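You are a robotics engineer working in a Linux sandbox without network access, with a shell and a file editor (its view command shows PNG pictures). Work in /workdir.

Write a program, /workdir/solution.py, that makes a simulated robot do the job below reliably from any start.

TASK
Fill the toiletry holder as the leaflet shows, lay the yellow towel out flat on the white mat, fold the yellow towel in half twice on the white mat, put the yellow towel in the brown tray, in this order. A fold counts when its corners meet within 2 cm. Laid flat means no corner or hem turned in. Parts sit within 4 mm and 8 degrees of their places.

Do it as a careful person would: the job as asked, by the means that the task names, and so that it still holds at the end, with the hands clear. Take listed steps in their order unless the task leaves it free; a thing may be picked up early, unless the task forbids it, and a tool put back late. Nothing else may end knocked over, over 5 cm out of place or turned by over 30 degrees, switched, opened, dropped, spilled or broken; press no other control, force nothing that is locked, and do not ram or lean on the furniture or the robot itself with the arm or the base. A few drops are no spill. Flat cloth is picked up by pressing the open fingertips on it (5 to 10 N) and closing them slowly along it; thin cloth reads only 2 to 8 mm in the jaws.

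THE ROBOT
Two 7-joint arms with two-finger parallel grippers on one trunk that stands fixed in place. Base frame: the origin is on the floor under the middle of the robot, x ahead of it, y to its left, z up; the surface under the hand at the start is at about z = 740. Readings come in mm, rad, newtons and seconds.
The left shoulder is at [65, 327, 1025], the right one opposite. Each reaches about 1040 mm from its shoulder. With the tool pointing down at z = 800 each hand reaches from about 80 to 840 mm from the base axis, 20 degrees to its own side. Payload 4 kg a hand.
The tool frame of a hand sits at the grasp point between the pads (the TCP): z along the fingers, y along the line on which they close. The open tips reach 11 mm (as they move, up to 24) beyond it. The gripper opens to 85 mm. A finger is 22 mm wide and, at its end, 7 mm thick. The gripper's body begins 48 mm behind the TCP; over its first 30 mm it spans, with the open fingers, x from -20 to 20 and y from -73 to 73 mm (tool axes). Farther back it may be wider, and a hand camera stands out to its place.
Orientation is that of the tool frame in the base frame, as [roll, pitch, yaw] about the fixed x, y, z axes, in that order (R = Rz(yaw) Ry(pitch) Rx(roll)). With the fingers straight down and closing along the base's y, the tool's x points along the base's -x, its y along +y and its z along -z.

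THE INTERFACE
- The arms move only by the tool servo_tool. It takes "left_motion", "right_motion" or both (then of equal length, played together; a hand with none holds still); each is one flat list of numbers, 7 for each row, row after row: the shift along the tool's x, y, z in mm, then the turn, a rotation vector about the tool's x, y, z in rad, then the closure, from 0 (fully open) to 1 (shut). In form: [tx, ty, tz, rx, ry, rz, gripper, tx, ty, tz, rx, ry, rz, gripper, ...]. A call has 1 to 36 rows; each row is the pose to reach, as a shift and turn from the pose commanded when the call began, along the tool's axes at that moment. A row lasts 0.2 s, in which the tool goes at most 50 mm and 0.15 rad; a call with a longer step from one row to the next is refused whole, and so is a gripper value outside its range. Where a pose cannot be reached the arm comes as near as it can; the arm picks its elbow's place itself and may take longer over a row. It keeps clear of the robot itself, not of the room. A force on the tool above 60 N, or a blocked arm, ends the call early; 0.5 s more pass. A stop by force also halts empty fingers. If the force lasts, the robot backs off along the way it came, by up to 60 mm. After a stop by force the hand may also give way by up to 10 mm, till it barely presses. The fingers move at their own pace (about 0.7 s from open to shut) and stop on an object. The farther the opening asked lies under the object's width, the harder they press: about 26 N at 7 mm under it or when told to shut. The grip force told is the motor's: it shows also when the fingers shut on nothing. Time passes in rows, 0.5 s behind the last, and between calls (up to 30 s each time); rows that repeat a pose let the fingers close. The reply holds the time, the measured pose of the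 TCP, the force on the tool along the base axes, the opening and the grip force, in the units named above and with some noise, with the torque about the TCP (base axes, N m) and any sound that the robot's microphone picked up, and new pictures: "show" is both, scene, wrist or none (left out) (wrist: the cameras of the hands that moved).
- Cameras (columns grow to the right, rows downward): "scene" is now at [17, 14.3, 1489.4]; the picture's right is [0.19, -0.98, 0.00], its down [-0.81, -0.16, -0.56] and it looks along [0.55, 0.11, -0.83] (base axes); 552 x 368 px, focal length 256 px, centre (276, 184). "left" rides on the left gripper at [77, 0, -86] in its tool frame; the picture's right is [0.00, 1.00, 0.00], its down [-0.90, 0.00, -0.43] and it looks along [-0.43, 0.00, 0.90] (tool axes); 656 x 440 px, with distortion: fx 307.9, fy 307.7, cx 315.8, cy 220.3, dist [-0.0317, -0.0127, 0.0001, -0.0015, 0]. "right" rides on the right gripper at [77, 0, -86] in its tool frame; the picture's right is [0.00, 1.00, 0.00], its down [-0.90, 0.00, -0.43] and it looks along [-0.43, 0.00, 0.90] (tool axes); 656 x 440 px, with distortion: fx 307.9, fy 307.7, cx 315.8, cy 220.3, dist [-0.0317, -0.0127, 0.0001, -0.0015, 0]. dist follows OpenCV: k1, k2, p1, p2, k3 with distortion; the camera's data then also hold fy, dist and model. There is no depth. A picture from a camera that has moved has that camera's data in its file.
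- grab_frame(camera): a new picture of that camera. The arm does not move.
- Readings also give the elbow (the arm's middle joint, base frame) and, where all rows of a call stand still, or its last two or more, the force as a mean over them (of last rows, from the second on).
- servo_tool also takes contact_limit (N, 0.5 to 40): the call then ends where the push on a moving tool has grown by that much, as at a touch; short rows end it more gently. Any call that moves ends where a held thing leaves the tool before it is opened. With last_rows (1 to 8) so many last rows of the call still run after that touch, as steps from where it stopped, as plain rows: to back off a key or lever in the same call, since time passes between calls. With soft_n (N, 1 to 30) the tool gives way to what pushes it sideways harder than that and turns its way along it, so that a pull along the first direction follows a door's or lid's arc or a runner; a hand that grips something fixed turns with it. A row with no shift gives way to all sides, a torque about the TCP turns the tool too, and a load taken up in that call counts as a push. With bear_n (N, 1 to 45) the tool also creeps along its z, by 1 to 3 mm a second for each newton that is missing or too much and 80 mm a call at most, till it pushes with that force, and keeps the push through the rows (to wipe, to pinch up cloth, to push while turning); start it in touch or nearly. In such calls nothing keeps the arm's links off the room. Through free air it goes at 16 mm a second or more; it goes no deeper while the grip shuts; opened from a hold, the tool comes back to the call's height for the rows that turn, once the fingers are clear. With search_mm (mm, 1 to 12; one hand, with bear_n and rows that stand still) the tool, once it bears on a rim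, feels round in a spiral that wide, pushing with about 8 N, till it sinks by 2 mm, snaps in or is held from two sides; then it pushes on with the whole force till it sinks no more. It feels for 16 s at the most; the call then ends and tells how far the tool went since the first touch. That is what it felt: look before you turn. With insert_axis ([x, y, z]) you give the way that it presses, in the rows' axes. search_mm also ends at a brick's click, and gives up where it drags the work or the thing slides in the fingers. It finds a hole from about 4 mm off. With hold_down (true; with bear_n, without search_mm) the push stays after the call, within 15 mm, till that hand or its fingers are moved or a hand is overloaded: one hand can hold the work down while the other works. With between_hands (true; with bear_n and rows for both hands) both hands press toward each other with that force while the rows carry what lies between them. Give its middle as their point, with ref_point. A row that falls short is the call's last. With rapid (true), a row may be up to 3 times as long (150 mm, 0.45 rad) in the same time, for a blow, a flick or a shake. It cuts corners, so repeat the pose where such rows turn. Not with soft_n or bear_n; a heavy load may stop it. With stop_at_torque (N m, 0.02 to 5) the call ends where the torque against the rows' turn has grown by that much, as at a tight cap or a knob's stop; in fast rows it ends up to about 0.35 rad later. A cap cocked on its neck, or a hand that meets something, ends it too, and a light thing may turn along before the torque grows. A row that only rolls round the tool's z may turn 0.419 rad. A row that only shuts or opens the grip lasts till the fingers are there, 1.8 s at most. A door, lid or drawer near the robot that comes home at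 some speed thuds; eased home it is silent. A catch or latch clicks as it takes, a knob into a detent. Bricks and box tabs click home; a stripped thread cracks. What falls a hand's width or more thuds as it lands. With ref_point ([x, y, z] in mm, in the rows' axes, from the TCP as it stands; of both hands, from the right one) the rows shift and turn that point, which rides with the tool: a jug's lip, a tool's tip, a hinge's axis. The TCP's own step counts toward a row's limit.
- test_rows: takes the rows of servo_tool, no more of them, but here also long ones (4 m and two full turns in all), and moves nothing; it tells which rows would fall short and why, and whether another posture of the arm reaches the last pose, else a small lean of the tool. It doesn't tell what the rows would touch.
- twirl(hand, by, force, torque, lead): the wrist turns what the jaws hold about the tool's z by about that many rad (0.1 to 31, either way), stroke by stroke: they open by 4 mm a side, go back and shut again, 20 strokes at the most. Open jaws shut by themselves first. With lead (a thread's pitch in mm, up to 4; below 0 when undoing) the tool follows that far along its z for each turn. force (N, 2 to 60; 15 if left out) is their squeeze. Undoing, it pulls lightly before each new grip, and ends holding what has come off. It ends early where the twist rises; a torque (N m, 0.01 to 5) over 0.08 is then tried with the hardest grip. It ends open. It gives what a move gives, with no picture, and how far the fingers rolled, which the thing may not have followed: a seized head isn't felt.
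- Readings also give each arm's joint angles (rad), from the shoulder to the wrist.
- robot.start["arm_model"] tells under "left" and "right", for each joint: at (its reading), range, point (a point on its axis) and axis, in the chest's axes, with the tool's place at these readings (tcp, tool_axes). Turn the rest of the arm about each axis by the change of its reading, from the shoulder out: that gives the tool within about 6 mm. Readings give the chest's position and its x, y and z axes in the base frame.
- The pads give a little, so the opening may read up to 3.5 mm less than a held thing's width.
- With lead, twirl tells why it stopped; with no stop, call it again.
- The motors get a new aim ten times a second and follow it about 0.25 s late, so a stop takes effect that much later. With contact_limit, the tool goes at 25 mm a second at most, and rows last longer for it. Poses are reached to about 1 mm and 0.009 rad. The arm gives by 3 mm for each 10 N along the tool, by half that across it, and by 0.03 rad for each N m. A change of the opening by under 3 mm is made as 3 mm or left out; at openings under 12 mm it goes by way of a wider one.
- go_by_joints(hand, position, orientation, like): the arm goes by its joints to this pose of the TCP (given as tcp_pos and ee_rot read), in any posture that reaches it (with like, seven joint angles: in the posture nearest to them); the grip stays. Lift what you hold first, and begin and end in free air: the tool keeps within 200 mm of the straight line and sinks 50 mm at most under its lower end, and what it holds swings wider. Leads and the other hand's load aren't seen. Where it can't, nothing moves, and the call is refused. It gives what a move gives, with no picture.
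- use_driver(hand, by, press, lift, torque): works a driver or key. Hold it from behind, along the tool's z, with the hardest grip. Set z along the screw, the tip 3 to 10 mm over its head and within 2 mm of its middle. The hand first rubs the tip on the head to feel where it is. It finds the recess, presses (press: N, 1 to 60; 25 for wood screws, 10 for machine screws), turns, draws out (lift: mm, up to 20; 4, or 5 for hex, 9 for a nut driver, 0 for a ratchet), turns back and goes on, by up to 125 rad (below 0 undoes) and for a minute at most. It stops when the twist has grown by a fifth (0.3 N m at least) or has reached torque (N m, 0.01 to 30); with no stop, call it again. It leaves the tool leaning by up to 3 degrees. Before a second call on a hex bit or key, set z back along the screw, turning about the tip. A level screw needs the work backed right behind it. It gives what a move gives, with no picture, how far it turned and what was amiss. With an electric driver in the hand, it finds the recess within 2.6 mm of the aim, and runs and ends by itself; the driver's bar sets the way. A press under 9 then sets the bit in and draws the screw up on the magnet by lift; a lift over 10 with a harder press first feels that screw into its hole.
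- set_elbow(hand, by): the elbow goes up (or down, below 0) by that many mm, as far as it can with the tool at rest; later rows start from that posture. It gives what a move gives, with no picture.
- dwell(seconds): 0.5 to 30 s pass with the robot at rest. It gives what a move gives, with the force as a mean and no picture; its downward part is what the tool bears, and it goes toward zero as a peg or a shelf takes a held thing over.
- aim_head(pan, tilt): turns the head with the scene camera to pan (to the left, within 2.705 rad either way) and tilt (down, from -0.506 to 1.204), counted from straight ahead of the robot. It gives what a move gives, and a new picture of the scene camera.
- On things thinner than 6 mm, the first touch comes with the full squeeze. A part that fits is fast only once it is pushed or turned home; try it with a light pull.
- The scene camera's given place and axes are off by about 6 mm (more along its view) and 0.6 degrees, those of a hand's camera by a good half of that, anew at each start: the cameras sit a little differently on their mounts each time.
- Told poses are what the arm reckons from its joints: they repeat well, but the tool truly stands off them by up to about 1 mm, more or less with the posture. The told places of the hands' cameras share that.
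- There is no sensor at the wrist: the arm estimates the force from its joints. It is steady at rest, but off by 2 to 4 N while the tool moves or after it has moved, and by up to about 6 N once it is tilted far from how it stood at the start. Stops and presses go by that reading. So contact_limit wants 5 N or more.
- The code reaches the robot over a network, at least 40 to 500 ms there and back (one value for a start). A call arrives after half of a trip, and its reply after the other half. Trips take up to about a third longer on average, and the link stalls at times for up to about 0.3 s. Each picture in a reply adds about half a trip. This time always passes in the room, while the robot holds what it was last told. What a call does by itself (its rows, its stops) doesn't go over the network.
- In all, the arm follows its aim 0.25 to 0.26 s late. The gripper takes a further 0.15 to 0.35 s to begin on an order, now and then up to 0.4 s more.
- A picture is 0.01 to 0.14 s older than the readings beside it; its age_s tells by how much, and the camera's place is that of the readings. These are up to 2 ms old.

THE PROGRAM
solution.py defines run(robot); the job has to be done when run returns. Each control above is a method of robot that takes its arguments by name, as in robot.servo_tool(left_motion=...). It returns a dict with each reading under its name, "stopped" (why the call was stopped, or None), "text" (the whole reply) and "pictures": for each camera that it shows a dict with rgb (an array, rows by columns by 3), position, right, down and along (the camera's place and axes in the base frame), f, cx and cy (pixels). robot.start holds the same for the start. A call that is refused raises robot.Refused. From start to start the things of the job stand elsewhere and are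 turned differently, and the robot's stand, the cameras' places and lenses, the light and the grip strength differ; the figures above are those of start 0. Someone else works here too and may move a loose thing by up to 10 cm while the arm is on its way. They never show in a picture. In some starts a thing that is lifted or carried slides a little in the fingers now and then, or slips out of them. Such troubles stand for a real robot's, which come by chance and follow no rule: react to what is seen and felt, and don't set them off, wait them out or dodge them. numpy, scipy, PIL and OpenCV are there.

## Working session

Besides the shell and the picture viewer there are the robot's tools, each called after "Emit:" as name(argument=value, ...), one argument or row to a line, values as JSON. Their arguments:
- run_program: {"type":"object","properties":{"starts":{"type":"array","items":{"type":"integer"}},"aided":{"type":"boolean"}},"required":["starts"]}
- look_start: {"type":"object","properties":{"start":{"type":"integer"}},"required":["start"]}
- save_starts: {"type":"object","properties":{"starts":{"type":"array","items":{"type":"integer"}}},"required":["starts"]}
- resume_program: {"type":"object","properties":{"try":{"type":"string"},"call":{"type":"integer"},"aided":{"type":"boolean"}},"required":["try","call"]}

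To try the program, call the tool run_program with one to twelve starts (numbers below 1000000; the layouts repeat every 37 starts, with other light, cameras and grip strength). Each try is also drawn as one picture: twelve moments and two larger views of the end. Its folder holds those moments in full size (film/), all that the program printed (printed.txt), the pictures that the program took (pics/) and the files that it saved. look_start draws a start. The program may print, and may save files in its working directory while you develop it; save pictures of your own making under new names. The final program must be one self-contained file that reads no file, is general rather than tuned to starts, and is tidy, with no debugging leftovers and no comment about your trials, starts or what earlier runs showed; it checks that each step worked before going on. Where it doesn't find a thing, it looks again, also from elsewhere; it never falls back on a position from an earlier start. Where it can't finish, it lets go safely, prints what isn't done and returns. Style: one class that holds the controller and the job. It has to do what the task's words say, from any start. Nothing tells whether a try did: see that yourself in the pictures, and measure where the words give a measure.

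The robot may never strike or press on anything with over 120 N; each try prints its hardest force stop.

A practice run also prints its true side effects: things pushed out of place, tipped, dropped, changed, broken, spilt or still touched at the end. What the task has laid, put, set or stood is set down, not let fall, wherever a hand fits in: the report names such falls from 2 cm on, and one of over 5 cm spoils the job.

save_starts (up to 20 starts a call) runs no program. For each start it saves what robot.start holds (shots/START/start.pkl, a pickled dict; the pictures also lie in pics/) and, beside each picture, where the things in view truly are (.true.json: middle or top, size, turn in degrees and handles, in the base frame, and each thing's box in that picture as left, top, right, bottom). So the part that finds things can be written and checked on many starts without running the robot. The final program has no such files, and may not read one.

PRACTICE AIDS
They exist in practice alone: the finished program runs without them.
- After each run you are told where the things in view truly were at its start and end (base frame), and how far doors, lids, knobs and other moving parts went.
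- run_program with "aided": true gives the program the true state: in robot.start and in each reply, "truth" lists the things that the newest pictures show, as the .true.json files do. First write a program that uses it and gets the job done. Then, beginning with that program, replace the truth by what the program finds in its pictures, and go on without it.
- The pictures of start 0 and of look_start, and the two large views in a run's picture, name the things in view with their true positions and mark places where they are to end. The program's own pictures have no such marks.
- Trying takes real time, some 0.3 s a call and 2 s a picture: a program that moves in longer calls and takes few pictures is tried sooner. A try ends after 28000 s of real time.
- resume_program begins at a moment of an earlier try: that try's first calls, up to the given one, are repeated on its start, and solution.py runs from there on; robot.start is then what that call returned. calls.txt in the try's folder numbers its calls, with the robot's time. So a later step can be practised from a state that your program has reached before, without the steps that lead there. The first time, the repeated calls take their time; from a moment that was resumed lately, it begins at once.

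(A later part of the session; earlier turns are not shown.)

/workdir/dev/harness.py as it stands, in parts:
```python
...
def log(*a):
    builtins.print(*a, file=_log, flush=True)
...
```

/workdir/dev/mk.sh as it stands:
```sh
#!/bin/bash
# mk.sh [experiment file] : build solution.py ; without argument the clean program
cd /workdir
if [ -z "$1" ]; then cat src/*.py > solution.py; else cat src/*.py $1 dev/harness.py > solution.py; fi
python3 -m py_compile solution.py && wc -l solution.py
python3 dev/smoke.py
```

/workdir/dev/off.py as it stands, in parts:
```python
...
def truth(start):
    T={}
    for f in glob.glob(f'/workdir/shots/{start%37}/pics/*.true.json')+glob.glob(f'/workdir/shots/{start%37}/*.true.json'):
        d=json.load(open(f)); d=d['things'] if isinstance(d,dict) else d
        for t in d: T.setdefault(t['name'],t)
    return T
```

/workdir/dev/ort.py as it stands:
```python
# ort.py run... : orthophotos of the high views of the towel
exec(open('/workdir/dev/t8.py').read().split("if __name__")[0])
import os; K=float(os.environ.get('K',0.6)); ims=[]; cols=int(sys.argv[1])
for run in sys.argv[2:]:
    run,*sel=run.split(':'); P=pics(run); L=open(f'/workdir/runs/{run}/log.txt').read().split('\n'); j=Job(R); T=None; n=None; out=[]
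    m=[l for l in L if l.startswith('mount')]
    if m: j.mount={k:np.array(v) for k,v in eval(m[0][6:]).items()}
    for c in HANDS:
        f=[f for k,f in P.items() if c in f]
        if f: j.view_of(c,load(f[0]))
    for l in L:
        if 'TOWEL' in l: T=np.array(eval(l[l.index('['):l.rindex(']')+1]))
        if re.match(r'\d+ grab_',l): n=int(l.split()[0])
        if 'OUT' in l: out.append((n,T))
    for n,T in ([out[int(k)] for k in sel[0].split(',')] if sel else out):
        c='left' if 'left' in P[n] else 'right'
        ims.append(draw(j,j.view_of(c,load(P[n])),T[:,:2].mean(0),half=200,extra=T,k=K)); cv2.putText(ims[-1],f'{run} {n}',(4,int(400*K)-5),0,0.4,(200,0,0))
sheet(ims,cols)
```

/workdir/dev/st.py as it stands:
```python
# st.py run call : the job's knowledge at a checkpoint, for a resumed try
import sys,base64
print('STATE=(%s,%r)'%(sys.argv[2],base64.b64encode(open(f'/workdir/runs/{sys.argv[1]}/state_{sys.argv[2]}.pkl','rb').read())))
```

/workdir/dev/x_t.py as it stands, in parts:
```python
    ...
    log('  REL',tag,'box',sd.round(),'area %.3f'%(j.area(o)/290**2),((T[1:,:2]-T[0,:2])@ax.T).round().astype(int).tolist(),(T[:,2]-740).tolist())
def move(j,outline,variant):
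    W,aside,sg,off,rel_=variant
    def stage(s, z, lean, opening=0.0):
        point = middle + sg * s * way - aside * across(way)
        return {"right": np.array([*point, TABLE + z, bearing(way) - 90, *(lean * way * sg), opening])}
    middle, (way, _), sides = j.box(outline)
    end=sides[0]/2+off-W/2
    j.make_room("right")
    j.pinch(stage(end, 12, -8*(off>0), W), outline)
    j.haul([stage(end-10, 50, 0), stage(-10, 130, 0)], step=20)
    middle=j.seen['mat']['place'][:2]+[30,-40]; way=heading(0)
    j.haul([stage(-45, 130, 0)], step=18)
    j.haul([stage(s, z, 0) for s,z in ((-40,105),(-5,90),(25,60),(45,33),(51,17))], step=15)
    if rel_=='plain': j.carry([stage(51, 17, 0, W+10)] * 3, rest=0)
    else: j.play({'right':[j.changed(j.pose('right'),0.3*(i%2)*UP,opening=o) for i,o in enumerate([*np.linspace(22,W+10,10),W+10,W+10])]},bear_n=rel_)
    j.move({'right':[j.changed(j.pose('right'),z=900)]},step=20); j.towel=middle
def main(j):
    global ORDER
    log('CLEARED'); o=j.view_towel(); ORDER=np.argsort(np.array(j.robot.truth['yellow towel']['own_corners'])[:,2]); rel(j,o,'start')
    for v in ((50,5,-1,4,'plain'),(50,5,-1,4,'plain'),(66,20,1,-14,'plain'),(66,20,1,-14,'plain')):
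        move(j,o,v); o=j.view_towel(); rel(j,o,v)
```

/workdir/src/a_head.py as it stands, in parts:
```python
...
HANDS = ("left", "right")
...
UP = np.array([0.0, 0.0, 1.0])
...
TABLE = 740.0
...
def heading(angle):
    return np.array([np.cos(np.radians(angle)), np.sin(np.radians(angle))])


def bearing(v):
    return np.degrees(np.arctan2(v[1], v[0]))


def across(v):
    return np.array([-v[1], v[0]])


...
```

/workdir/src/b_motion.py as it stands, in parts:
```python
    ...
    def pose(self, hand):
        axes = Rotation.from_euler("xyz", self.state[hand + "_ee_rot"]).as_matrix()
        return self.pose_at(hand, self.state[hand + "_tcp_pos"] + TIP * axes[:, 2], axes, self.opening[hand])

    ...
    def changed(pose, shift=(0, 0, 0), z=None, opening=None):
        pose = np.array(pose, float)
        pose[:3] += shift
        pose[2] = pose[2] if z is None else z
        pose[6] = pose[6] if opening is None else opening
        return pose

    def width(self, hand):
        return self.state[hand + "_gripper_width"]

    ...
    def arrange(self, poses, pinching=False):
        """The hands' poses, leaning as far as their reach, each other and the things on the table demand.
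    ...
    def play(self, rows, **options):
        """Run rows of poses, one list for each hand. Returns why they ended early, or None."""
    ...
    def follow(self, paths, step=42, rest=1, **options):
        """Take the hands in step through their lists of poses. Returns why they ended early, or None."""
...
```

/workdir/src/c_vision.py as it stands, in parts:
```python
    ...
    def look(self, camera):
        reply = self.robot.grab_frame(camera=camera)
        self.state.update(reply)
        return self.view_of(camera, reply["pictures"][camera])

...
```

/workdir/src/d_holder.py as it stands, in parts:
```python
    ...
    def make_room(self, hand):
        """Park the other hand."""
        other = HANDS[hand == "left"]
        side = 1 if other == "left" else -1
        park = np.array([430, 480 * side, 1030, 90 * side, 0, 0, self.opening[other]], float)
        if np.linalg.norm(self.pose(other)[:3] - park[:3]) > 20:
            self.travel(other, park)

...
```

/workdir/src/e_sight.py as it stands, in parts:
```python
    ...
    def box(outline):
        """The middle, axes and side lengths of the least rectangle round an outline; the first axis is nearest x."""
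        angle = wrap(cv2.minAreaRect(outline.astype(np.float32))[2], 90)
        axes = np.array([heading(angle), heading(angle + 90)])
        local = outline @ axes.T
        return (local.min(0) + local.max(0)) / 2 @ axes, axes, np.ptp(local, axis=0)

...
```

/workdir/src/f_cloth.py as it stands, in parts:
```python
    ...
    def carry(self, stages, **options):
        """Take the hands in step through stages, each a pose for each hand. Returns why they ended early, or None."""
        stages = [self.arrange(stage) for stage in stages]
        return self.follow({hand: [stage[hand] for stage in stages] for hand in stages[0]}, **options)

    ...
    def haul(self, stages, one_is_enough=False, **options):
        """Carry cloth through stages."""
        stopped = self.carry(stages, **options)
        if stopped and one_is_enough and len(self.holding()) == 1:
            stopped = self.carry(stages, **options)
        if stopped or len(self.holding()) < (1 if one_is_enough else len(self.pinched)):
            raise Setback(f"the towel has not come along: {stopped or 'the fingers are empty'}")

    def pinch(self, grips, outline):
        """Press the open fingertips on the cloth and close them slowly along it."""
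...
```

Emit:
resume_program(
  try="runs/047_start2",
  call=94,
  aided=true,
)

```text
start 2: the program ran to its end; ended at 351 s after 63 calls; force stops 0; side effects: none; picture: runs/050_start2/film.png
truly, at the start (base frame, mm): toiletry holder middle [404.0, 402.0, 754.0], turned -101.0 degrees; orange hair wash bottle middle [669.0, 343.0, 783.0], turned 16.0 degrees; green hair balm bottle middle [597.0, 391.0, 783.0], turned 157.0 degrees; blue shower gel bottle middle [451.0, 589.0, 783.0], turned 10.0 degrees; purple hand cream bottle middle [576.0, 561.0, 783.0], turned -25.0 degrees; red bath foam bottle middle [680.0, 470.0, 783.0], turned -89.0 degrees; pink soap bar middle [505.0, 535.0, 762.0], turned 165.0 degrees; yellow towel middle [424.0, -325.0, 752.0], its own corners [[338.0, -226.0, 743.0], [426.0, -498.0, 745.0], [502.0, -411.0, 743.0], [425.0, -158.0, 761.0]], 46% lying open; white mat top [530.0, 100.0, 742.0], turned -90.0 degrees; brown tray top [691.0, -243.0, 745.0], turned -59.0 degrees; toiletry leaflet middle [881.0, 290.0, 873.0], turned -104.0 degrees
truly, at the end (base frame, mm): toiletry holder middle [404.0, 402.0, 754.0], turned -101.0 degrees; orange hair wash bottle middle [669.0, 343.0, 783.0], turned 16.0 degrees; green hair balm bottle middle [597.0, 391.0, 783.0], turned 157.0 degrees; blue shower gel bottle middle [451.0, 589.0, 783.0], turned 10.0 degrees; purple hand cream bottle middle [576.0, 561.0, 783.0], turned -25.0 degrees; red bath foam bottle middle [680.0, 470.0, 783.0], turned -89.0 degrees; pink soap bar middle [505.0, 535.0, 762.0], turned 165.0 degrees; yellow towel middle [579.0, 56.0, 757.0], its own corners [[624.0, -22.0, 773.0], [635.0, -9.0, 745.0], [640.0, -14.0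, 748.0], [641.0, -5.0, 754.0]], 26% lying open; white mat top [530.0, 100.0, 742.0], turned -90.0 degrees; brown tray top [691.0, -243.0, 745.0], turned -59.0 degrees
```

```bash
cd /workdir && grep -E "REL|Error|Setback|bear_n" runs/050*/log.txt | cut -c1-130; K=0.8 python3 dev/ort.py 5 050_start2
```

```text
  REL start box [155. 152.] area 0.256 [[5, 1], [6, 10], [1, 8]] [5.0, 10.0, 16.0, 22.0]
103 servo {'bear_n': 8} r n17 p[545.2, 42.3, 774.4] F[-2.0, -0.3, 3.1] w33.5 g0.1 row 10 (right hand): the held thing left the too
  REL (50, 5, -1, 4, 'plain') box [155. 152.] area 0.261 [[17, 5], [17, 14], [7, 1]] [5.0, 7.0, 13.0, 20.0]
118 servo {'bear_n': 8} r n17 p[516.6, 57.5, 774.7] F[-3.3, 1.7, 2.0] w30.0 g0.3 row 11 (right hand): the held thing left the tool
  REL (50, 5, -1, 4, 'plain') box [152. 153.] area 0.255 [[14, 3], [19, 16], [7, 0]] [5.0, 8.0, 12.0, 18.0]
133 servo {'bear_n': 8} r n21 p[588.9, 31.6, 773.5] F[-0.2, 0.7, 4.1] w58.5 g0.6 row 7 (right hand): the held thing left the tool;
  REL (66, 20, 1, -14, 'plain') box [152. 155.] area 0.251 [[6, -1], [8, 3], [-4, -13]] [5.0, 7.0, 15.0, 33.0]
148 servo {'bear_n': 8} r n21 p[603.7, 34.7, 776.8] F[-3.5, 1.2, 7.8] w17.9 g19.4  331.0 313
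  REL (66, 20, 1, -14, 'plain') box [155. 157.] area 0.254 [[6, -4], [5, 5], [-9, -14]] [5.0, 8.0, 14.0, 33.0]
```

View /tmp/a.png

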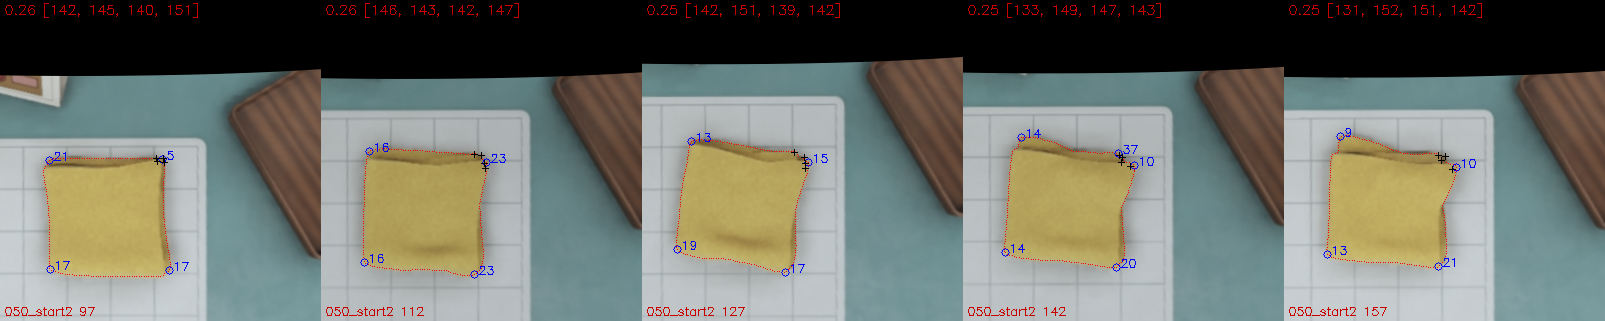

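```bash
cd /workdir && python3 - <<'E'
s=open('/workdir/dev/x_t.py').read()
i=s.index('def move'); k=s.index('def main')
s=s[:i]+'''def move(j,outline,variant):
    over,=variant
    def stage(s, z, lean, opening=0.0):
        point = middle + s * way - 10 * across(way)
        return {"right": np.array([*point, TABLE + z, bearing(way) - 90, *(lean * way), opening])}
    def now(tag): 
        j.look('right'); T=np.array(j.robot.truth['yellow towel']['own_corners'])[ORDER]; log('  REL   ',tag,(T[1:]-T[0]).astype(int).tolist())
    middle, (way, _), _ = j.box(outline)
    j.make_room("right")
    j.pinch(stage(-25, 14, 0, 76), outline); now('pinched')
    j.haul([stage(-25, 125, 0)], step=20); now('hang')
    middle=j.seen['mat']['place'][:2]+[30,-40]; way=heading(0)
    j.haul([stage(30, 125, 0)], step=18)
    j.haul([stage(30, 85, 0), stage(-15, 47, -over/2), stage(-35, 29, -over)], step=18); now('laid')
    j.haul([stage(-25, 18, 0)], step=18); now('down')
    j.carry([stage(-25, 18, 0, 80)] * 3, rest=0)
    j.move({'right':[j.changed(j.pose('right'),z=900)]},step=20); j.towel=middle
'''+s[k:].replace("((50,5,-1,4,'plain'),(50,5,-1,4,'plain'),(66,20,1,-14,'plain'),(66,20,1,-14,'plain'))","((30,),(30,),(0,))")
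open('/workdir/dev/x_t.py','w').write(s)
E
dev/mk.sh "/tmp/st.py dev/x_t.py" >/dev/null
```

```text
(no output)
```

Emit:
resume_program(
  try="runs/047_start2",
  call=94,
  aided=true,
)

```text
start 2: the program ran to its end; ended at 324 s after 63 calls; force stops 0; side effects: none; picture: runs/051_start2/film.png
truly, at the start (base frame, mm): toiletry holder middle [404.0, 402.0, 754.0], turned -101.0 degrees; orange hair wash bottle middle [669.0, 343.0, 783.0], turned 16.0 degrees; green hair balm bottle middle [597.0, 391.0, 783.0], turned 157.0 degrees; blue shower gel bottle middle [451.0, 589.0, 783.0], turned 10.0 degrees; purple hand cream bottle middle [576.0, 561.0, 783.0], turned -25.0 degrees; red bath foam bottle middle [680.0, 470.0, 783.0], turned -89.0 degrees; pink soap bar middle [505.0, 535.0, 762.0], turned 165.0 degrees; yellow towel middle [424.0, -325.0, 752.0], its own corners [[338.0, -226.0, 743.0], [426.0, -498.0, 745.0], [502.0, -411.0, 743.0], [425.0, -158.0, 761.0]], 46% lying open; white mat top [530.0, 100.0, 742.0], turned -90.0 degrees; brown tray top [691.0, -243.0, 745.0], turned -59.0 degrees; toiletry leaflet middle [881.0, 290.0, 873.0], turned -104.0 degrees
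truly, at the end (base frame, mm): toiletry holder middle [404.0, 402.0, 754.0], turned -101.0 degrees; orange hair wash bottle middle [669.0, 343.0, 783.0], turned 16.0 degrees; green hair balm bottle middle [597.0, 391.0, 783.0], turned 157.0 degrees; blue shower gel bottle middle [451.0, 589.0, 783.0], turned 10.0 degrees; purple hand cream bottle middle [576.0, 561.0, 783.0], turned -25.0 degrees; red bath foam bottle middle [680.0, 470.0, 783.0], turned -89.0 degrees; pink soap bar middle [505.0, 535.0, 762.0], turned 165.0 degrees; yellow towel middle [545.0, 58.0, 758.0], its own corners [[604.0, -13.0, 762.0], [598.0, -16.0, 745.0], [603.0, -17.0, 752.0], [618.0, 1.0, 752.0]], 24% lying open; white mat top [530.0, 100.0, 742.0], turned -90.0 degrees; brown tray top [691.0, -243.0, 745.0], turned -59.0 degrees
```

```bash
cd /workdir && grep -E "REL|Error|Setback|bear_n" runs/051*/log.txt | cut -c1-130 | sed 's/, /,/g'; K=0.8 python3 dev/ort.py 5 051_start2
```

```text
  REL start box [155. 152.] area 0.256 [[5,1],[6,10],[1,8]] [5.0,10.0,16.0,22.0]
103 servo {'bear_n': 8} r n24 p[578.7,39.9,774.7] F[-2.8,0.5,2.4] w52.6 g0.1 row 11 (right hand): the held thing left the tool
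  REL    pinched [[5,2,6],[4,11,11],[-3,10,18]]
  REL    hang [[25,5,10],[36,9,18],[45,3,41]]
  REL    laid [[9,0,5],[18,15,8],[6,6,17]]
  REL    down [[10,0,5],[20,14,7],[7,8,17]]
  REL (30,) box [154. 152.] area 0.252 [[9,-1],[18,11],[4,4]] [5.0,10.0,13.0,22.0]
123 servo {'bear_n': 8} r n24 p[532.1,50.3,776.9] F[1.5,0.5,8.5] w21.8 g21.0  264.5 228
  REL    pinched [[9,1,5],[13,17,9],[3,7,17]]
  REL    hang [[31,9,8],[37,9,13],[49,4,41]]
  REL    laid [[7,-3,6],[22,14,8],[8,1,19]]
  REL    down [[6,-3,6],[22,12,6],[12,2,18]]
  REL (30,) box [142. 153.] area 0.233 [[6,-3],[25,11],[12,-2]] [5.0,11.0,11.0,21.0]
143 servo {'bear_n': 8} r n24 p[527.5,47.8,776.5] F[0.9,1.9,8.0] w22.6 g21.3  303.4 371
  REL    pinched [[7,-2,6],[20,19,9],[11,6,19]]
  REL    hang [[22,-2,9],[34,11,8],[40,2,34]]
  REL    laid [[5,-2,6],[22,16,7],[6,2,15]]
  REL    down [[4,-2,6],[21,16,8],[6,2,18]]
  REL (0,) box [144. 155.] area 0.234 [[5,-1],[20,17],[6,3]] [5.0,12.0,12.0,22.0]
```

```bash
cd /workdir && cat > dev/x_g.py <<'E'
TRACE=[]
def wg(j): return '/'.join('%.1f,%.0f'%(j.width(h),j.state[h+'_grip_force']) for h in HANDS)
def gather(j,grips,tail):
    grips=j.arrange(grips,pinching=True)
    j.carry([{h:j.changed(g,z=z) for h,g in grips.items()} for z in (790,)])
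    j.move({h:[j.changed(g,14*UP)] for h,g in grips.items()},step=20,rest=0)
    j.follow({h:[g] for h,g in grips.items()},step=5,contact_limit=7)
    op=[40]*3+list(np.linspace(40,13,8))+tail
    j.play({h:[j.changed(j.pose(h),0.3*(i%2)*UP,opening=o) for i,o in enumerate(op)] for h in grips},bear_n=8); return wg(j)
def grip(j,os,**k): j.play({h:[j.changed(j.pose(h),0.3*(i%2)*UP,opening=o) for i,o in enumerate(os)] for h in HANDS},**k); return wg(j)
def main(j):
    m=j.seen['mat']['place'][:2]
    for k,after in enumerate(([[0]*3,[12]*3+[0]*4,[12]*3+[0]*4],)*2+([[0]*3,[18]*3+[0]*4,[18]*3+[0]*4],)*2+([[0]*3,[9]*3,[0]*4],)*2):
        s=gather(j,{h:np.array([*(m+[-110+40*k,9+125*sd]),744,90*sd,0,0,40]) for h,sd in zip(HANDS,(1,-1))},[0]*3)
        for o in after: s+=' > %d: '%o[0]+grip(j,o)
        j.carry([{h:j.changed(j.pose(h),z=775) for h in HANDS}]); s+=' up '+wg(j); j.carry([{h:j.changed(j.pose(h),z=748) for h in HANDS}],step=15)
        grip(j,[45]*4); j.carry([{h:j.changed(j.pose(h),z=790) for h in HANDS}]); log('VAR',s)
E
python3 dev/st.py 046_start2 42 > /tmp/st.py; dev/mk.sh "/tmp/st.py dev/x_g.py" >/dev/null
```

```text
(no output)
```

Emit:
resume_program(
  try="runs/046_start2",
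  call=42,
)

```text
start 2: the program ran to its end; ended at 290 s after 66 calls; force stops 0; side effects: none; picture: runs/052_start2/film.png
truly, at the start (base frame, mm): toiletry holder middle [404.0, 402.0, 754.0], turned -101.0 degrees; orange hair wash bottle middle [669.0, 343.0, 783.0], turned 16.0 degrees; green hair balm bottle middle [597.0, 391.0, 783.0], turned 157.0 degrees; blue shower gel bottle middle [451.0, 589.0, 783.0], turned 10.0 degrees; purple hand cream bottle middle [576.0, 561.0, 783.0], turned -25.0 degrees; red bath foam bottle middle [680.0, 470.0, 783.0], turned -89.0 degrees; pink soap bar middle [505.0, 535.0, 762.0], turned 165.0 degrees; yellow towel middle [424.0, -325.0, 752.0], its own corners [[338.0, -226.0, 743.0], [426.0, -498.0, 745.0], [502.0, -411.0, 743.0], [425.0, -158.0, 761.0]], 46% lying open; white mat top [530.0, 100.0, 742.0], turned -90.0 degrees; brown tray top [691.0, -243.0, 745.0], turned -59.0 degrees; toiletry leaflet middle [881.0, 290.0, 873.0], turned -104.0 degrees
truly, at the end (base frame, mm): toiletry holder middle [404.0, 402.0, 754.0], turned -101.0 degrees; orange hair wash bottle middle [669.0, 343.0, 783.0], turned 16.0 degrees; green hair balm bottle middle [597.0, 391.0, 783.0], turned 157.0 degrees; purple hand cream bottle middle [576.0, 561.0, 783.0], turned -25.0 degrees; red bath foam bottle middle [680.0, 470.0, 783.0], turned -89.0 degrees; pink soap bar middle [505.0, 535.0, 762.0], turned 165.0 degrees; yellow towel middle [504.0, 112.0, 746.0], its own corners [[367.0, -46.0, 748.0], [641.0, -22.0, 745.0], [628.0, 264.0, 745.0], [363.0, 243.0, 748.0]], 97% lying open; white mat top [530.0, 100.0, 742.0], turned -90.0 degrees; brown tray top [691.0, -243.0, 745.0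], turned -59.0 degrees; brown tray middle [691.0, -243.0, 752.0], turned -59.0 degrees; toiletry leaflet middle [881.0, 290.0, 873.0], turned -104.0 degrees
```

```bash
cd /workdir && grep -E "VAR|Error|Setback" runs/052*/log.txt | cut -c1-160
```

```text
VAR 5.9,5/5.9,8 > 0: 5.9,5/5.9,8 > 12: 4.7,13/4.7,22 > 12: 4.3,22/4.7,22 up 3.9,22/4.7,22
VAR 5.9,8/6.2,8 > 0: 5.9,8/6.2,7 > 12: 4.7,22/4.3,21 > 12: 4.7,22/4.3,22 up 4.3,22/4.3,22
VAR 4.3,22/6.2,9 > 0: 4.3,22/6.2,9 > 18: 4.3,18/4.3,22 > 18: 4.3,22/6.6,3 up 4.3,22/6.2,2
VAR 6.6,6/5.9,9 > 0: 6.6,7/5.9,8 > 18: 5.1,14/5.9,5 > 18: 6.2,5/6.6,3 up 5.9,4/6.6,2
VAR 6.2,8/4.3,22 > 0: 6.2,9/4.3,22 > 9: 9.0,0/9.0,1 > 0: 4.7,14/4.3,14 up 4.7,14/4.3,15
VAR 5.9,6/5.9,8 > 0: 5.9,6/5.9,8 > 9: 9.4,1/9.4,1 > 0: 4.7,14/4.7,14 up 4.3,14/4.3,14
```

```bash
cd /workdir && wc -l src/*.py && cat src/a_head.py src/b_motion.py
```

```text
  114 src/a_head.py
  160 src/b_motion.py
  277 src/c_vision.py
  388 src/d_holder.py
   87 src/e_sight.py
  144 src/f_cloth.py
   61 src/g_fold.py
   43 src/h_tray.py
   53 src/z_run.py
 1327 total
"""Fill the toiletry holder, then spread the towel on the mat, fold it twice and put it in the tray.

Lengths are in mm and angles in degrees. A hand's pose is [x, y, z, yaw, lean x, lean y, opening]:
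the place of its shut fingertips, the bearing of its camera, and the way the fingers lean from
straight down.
"""
from itertools import permutations

import cv2
import numpy as np
from scipy.ndimage import gaussian_filter1d, maximum_filter1d
from scipy.optimize import least_squares
from scipy.spatial.transform import Rotation

HANDS = ("left", "right")
SHOULDER = {"left": np.array([60.0, 330.0, 1025.0]), "right": np.array([60.0, -330.0, 1025.0])}
FULL_OPENING = 85.3
TIP = 24.0  # from the TCP to the shut fingertips
CAMERA = np.array([77.0, 0.0, -86.0 - TIP])  # from the shut fingertips, in the tool's axes
UP = np.array([0.0, 0.0, 1.0])
# The hand as balls [x, y, z, radius] about the shut fingertips; those of a finger ride on its pad.
FINGER_BALLS = np.array([[x, y, z, r] for x in (-7, 7)
                         for y, z, r in ((3.5, -4, 4), (8, -22, 6), (17, -38, 8), (24, -52, 8))], float)
BODY_BALLS = np.array([[0, 48, -88, 18], [0, 15, -95, 22], [0, 10, -125, 36], [0, 0, -170, 48], [0, 0, -230, 48],
                       [50, 10, -135, 20], [82, 12, -118, 19], [82, 32, -118, 19]], float)
DIRECTIONS = np.array([d / np.linalg.norm(d) for d in np.mgrid[-2:3, -2:3, -2:3].reshape(3, -1).T if d.any()])

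TABLE = 740.0
TABLE_RGB = np.array([0.37, 0.48, 0.487])  # in white light
TOWEL = 290.0
HOLDER_SIZE = (176.0, 112.0, 28.0)
RECESS_DEPTH = 20.0
SOAP_SIZE = (50.0, 20.0, 45.0)
MAT_SIZE = (340.0, 350.0, 2.0)
TRAY_SIZE = (215.0, 215.0, 24.0)
BOTTLE_RINGS = (((13, -43), (16, -39), (16, 15), (15, 19), (12.5, 23)), ((11.75, 23), (11.75, 43)))
LABEL = 22.0

# The leaflet's steps, with each part's place in the holder as seen from above.
LEAFLET = {"orange": (-54, 28), "green": (0, 28), "blue": (54, 28),
           "purple": (-54, -28), "red": (0, -28), "soap": (54, -28)}
BOTTLES = [name for name in LEAFLET if name != "soap"]

# Hue, its tolerance, least and most saturation, least brightness.
COLOURS = {"orange": (22, 6, 0.36, 1, 0.3), "green": (112, 28, 0.15, 1, 0.2), "blue": (218, 13, 0.27, 1, 0.2),
           "purple": (293, 30, 0.13, 1, 0.2), "red": (2, 10, 0.31, 1, 0.2), "soap": (0, 17, 0.07, 0.31, 0.36),
           "holder": (38, 8, 0.22, 0.6, 0.3), "tray": (20, 12, 0.2, 0.55, 0.15), "mat": (0, 180, 0, 0.09, 0.5),
           "towel": (43, 13, 0.3, 1, 0.2)}


class Setback(Exception):
    """A step did not come out as it should."""


def unit(v):
    return np.asarray(v, float) / max(np.linalg.norm(v), 1e-9)


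def heading(angle):
    return np.array([np.cos(np.radians(angle)), np.sin(np.radians(angle))])


def bearing(v):
    return np.degrees(np.arctan2(v[1], v[0]))


def across(v):
    return np.array([-v[1], v[0]])


def wrap(angle, period=360.0):
    return (angle + period / 2) % period - period / 2


def turn(rotation_vector):
    return Rotation.from_rotvec(np.radians(rotation_vector)).as_matrix()


def frame(pose):
    """The tool's axes at a pose."""
    return turn([pose[5], -pose[4], 0]) @ turn(pose[3] * UP) @ np.diag([1.0, -1.0, -1.0])


def ring(radius, z, count=36):
    return np.array([[*(radius * heading(a)), z] for a in np.arange(count) * 360 / count])


def rounded_box(size, radius, flat=False):
    """Points whose hull is a box with round edges; with flat, only its upright edges are round."""
    corners = np.array([[x, y, z] for x in (-1, 1) for y in (-1, 1) for z in (-1, 1)])
    inner = np.array(size) / 2 - radius * np.array([1, 1, 0 if flat else 1])
    levels = (0,) if flat else (-1, -0.7, 0, 0.7, 1)
    ball = np.vstack([ring(radius * np.sqrt(1 - s * s), radius * s, 8) for s in levels])
    return ((corners * inner)[:, None] + ball).reshape(-1, 3)


class Job:
    def __init__(self, robot):
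        self.robot = robot
        self.state = dict(robot.start)
        self.opening = {h: FULL_OPENING for h in HANDS}
        self.gain = {}
        self.mount = {camera: np.zeros(6) for camera in (*HANDS, "scene")}
        self.seen = {}
        self.filled = []
        self.held = None
        self.towel = None
        self.pinched = {}
        self.tried = []
        self.shapes = {name: [np.vstack([ring(*r) for r in part]) for part in BOTTLE_RINGS] for name in BOTTLES}
        self.shapes.update(soap=[rounded_box(SOAP_SIZE, 2.5)], holder=[rounded_box(HOLDER_SIZE, 2, True)],
                           mat=[rounded_box(MAT_SIZE, 12, True)], tray=[rounded_box(TRAY_SIZE, 10, True)])
        self.extents = {name: [(part @ DIRECTIONS.T).max(0) for part in parts] for name, parts in self.shapes.items()}

    # ---------------------------------------------------------------- arms

    def pose(self, hand):
        axes = Rotation.from_euler("xyz", self.state[hand + "_ee_rot"]).as_matrix()
        return self.pose_at(hand, self.state[hand + "_tcp_pos"] + TIP * axes[:, 2], axes, self.opening[hand])

    @staticmethod
    def pose_at(hand, tips, axes, opening):
        lean = unit(axes[:2, 2]) * np.degrees(np.arccos(np.clip(-axes[2, 2], -1, 1)))
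        yaw = bearing(turn([-lean[1], lean[0], 0]) @ axes[:, 0])
        outward = bearing(tips - SHOULDER[hand])
        return np.array([*tips, outward + wrap(yaw - outward), *lean, opening])

    @staticmethod
    def changed(pose, shift=(0, 0, 0), z=None, opening=None):
        pose = np.array(pose, float)
        pose[:3] += shift
        pose[2] = pose[2] if z is None else z
        pose[6] = pose[6] if opening is None else opening
        return pose

    def width(self, hand):
        return self.state[hand + "_gripper_width"]

    @staticmethod
    def slack(hand, pose):
        """Roughly how far, in mm, a pose lies inside what the arm reaches with its elbow up."""
        upper_arm, forearm, wrist_to_tips = 420.8, 314.4, 309.5 + TIP
        fingers = frame(pose)[:, 2]
        wrist = pose[:3] - wrist_to_tips * fingers - SHOULDER[hand]
        span = np.linalg.norm(wrist)
        if not 270 < span < 705:
            return min(705 - span, span - 270)
        slope = np.arcsin(wrist[2] / span) - np.arccos((span ** 2 + forearm ** 2 - upper_arm ** 2) / (2 * span * forearm))
        bend = np.degrees(np.arccos(np.append(unit(wrist[:2]) * np.cos(slope), np.sin(slope)) @ fingers))
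        roll = abs(pose[3] - bearing(wrist))
        return min(705 - span, span - 270, 3 * (108 - bend), 3 * (152 - roll))

    @staticmethod
    def balls(pose):
        """Balls that cover a hand at this pose: their centres, their radii, and which lie behind the fingertips."""
        half = np.vstack([FINGER_BALLS + [0, pose[6] / 2, 0, 0], BODY_BALLS])
        balls = np.vstack([half, half * [1, -1, 1, 1]])
        return pose[:3] + balls[:, :3] @ frame(pose).T, balls[:, 3], balls[:, 2] < -30

    def clearance(self, pose, ignore=()):
        """The least gap between a hand at this pose and the things seen on the table."""
        centres, radii, behind = self.balls(pose)
        gaps = [(centres[:, 2] - radii - TABLE)[behind].min()]
        for name, thing in self.seen.items():
            if name not in ignore and name != "mat":
                along = (centres - thing["place"]) @ thing["turn"] @ DIRECTIONS.T
                gaps += [((along - extent).max(1) - radii).min() for extent in self.extents[name]]
        return min(gaps)

    def arrange(self, poses, pinching=False):
        """The hands' poses, leaning as far as their reach, each other and the things on the table demand.

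        Each keeps the height of its lowest edge. Hands that are to pinch keep their two fingertips
        level with each other as far as they can.
        """
        def dip(pose):
            return abs(frame(pose)[2, :2]) @ [11, pose[6] / 2 + 7]

        def leaned(x):
            new = {}
            for (hand, pose), (along, aside) in zip(poses.items(), x.reshape(-1, 2)):
                lean = along * heading(pose[3]) + aside * heading(pose[3] + 90) / (6 if pinching else 1)
                lowest_edge = 7 * np.tanh(along / 15) * heading(pose[3]) * pinching
                new[hand] = pose + [*lowest_edge, 0, 0, *lean, 0]
                new[hand][2] += dip(new[hand]) - dip(pose)
            return new

        def misfit(x):
            new = leaned(x)
            room = [self.slack(hand, pose) - 8 for hand, pose in new.items()]
            room += [(self.clearance(pose) - 10) / 2 for pose in new.values()]
            if len(new) == 2:
                (left, left_radii, _), (right, right_radii, _) = map(self.balls, new.values())
                room.append((np.linalg.norm(left[:, None] - right, axis=2) - left_radii[:, None] - right_radii).min() - 16)
            return np.append(0.12 * x, np.minimum(room, 0))

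        return leaned(least_squares(misfit, np.zeros(2 * len(poses)), x_scale=20, max_nfev=15, ftol=1e-3).x)

    def within_reach(self, hand, pose):
        """The pose, leaning toward or away from the shoulder as far as the reach demands."""
        outward = unit((pose[:3] - SHOULDER[hand])[:2])
        options = [np.array(pose) + [0, 0, 0, 0, *(lean * outward), 0] for lean in sorted(range(-30, 61), key=abs)]
        return max(options, key=lambda option: min(self.slack(hand, option), 0))

    def motion(self, hand, poses):
        """Poses as the flat list of rows that the robot takes."""
        now = self.pose(hand)
        axes = frame(now)
        return [float(v) for pose in poses for v in (
            *(pose[:3] - TIP * frame(pose)[:, 2] - now[:3] + TIP * axes[:, 2]) @ axes,
            *Rotation.from_matrix(axes.T @ frame(pose)).as_rotvec(), np.clip(1 - pose[6] / FULL_OPENING, 0, 1))]

    def play(self, rows, **options):
        """Run rows of poses, one list for each hand. Returns why they ended early, or None."""
        for first in range(0, len(next(iter(rows.values()))), 36):
            for hand, poses in rows.items():
                options[hand + "_motion"] = self.motion(hand, poses[first:first + 36])
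                self.opening[hand] = poses[first:first + 36][-1][6]
            reply = self.robot.servo_tool(**options)
            self.state.update(reply)
            if reply["stopped"] or "out of reach" in reply["text"]:
                return reply["stopped"] or "out of reach"
        return None

    def follow(self, paths, step=42, rest=1, **options):
        """Take the hands in step through their lists of poses. Returns why they ended early, or None."""
        rows = {hand: [self.pose(hand)] for hand in paths}
        for goals in zip(*paths.values()):
            legs = [np.asarray(goal, float) - rows[hand][-1] for hand, goal in zip(paths, goals)]
            count = int(max(max(np.linalg.norm(leg[:3]) / step, np.linalg.norm(leg[3:6]) / 7) for leg in legs)) + 1
            for hand, leg in zip(paths, legs):
                rows[hand] += [rows[hand][-1] + leg * (i + 1) / count for i in range(count)]
        return self.play({hand: poses[1:] + poses[-1:] * rest for hand, poses in rows.items()}, **options)

    def move(self, paths, **options):
        """Follow paths that nothing should get in the way of."""
        stopped = self.follow(paths, **options)
        if stopped:
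            raise Setback(f"a move ended early: {stopped}")

    def travel(self, hand, goal, height=925):
        """Go to a pose by way of a height at which the hand clears what stands on the table."""
        now = self.pose(hand)
        level = max(height, min(now[2], goal[2]))
        up = [self.within_reach(hand, self.changed(now, z=level))] if now[2] < level - 5 else []
        over = [self.within_reach(hand, self.changed(goal, z=level))] if goal[2] < level - 5 else []
        self.move({hand: up + over + [goal]})

    def set_opening(self, hand, opening):
        self.play({hand: [self.changed(self.pose(hand), opening=opening)] * 3})

    def take_posture(self, hand):
        """Bring an arm, elbow up, to the pose from which it works."""
        side = 1 if hand == "left" else -1
        axes = frame([0, 0, 0, 90 * side, 0, 0])
        self.state.update(self.robot.go_by_joints(
            hand=hand, position=[450.0, 330.0 * side, 1050.0], like=[0, 0.4, 0, 1.5, 0, 1.2, -1.57],
            orientation=Rotation.from_matrix(axes).as_euler("xyz").tolist()))

    def over(self, hand, point, height, yaw, lean=(0, 0)):
        """A pose with the hand's camera at a height above a point, which it sees clear of the fingers."""
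        aside = max(0.22 - unit(lean) @ heading(yaw) * np.tan(np.radians(np.linalg.norm(lean))), 0) * (height - TABLE)
        pose = np.array([*(point[:2] + aside * heading(yaw)), height, yaw, *lean, self.opening[hand]], float)
        return self.changed(pose, -frame(pose) @ CAMERA)

    def vantage(self, hand, point, height):
        """A pose from which the hand's camera sees a wide field round a point, clear of the fingers."""
        for lean in range(12, 50, 2):
            aside = np.tan(np.radians(12 - lean)) * (height - TABLE)
            pose = np.array([point[0] + aside, point[1], height, 0, lean, 0, FULL_OPENING * (self.opening[hand] > 0)])
            pose = self.changed(pose, -frame(pose) @ CAMERA)
            if self.slack(hand, pose) > 8:
                break
        return pose
```

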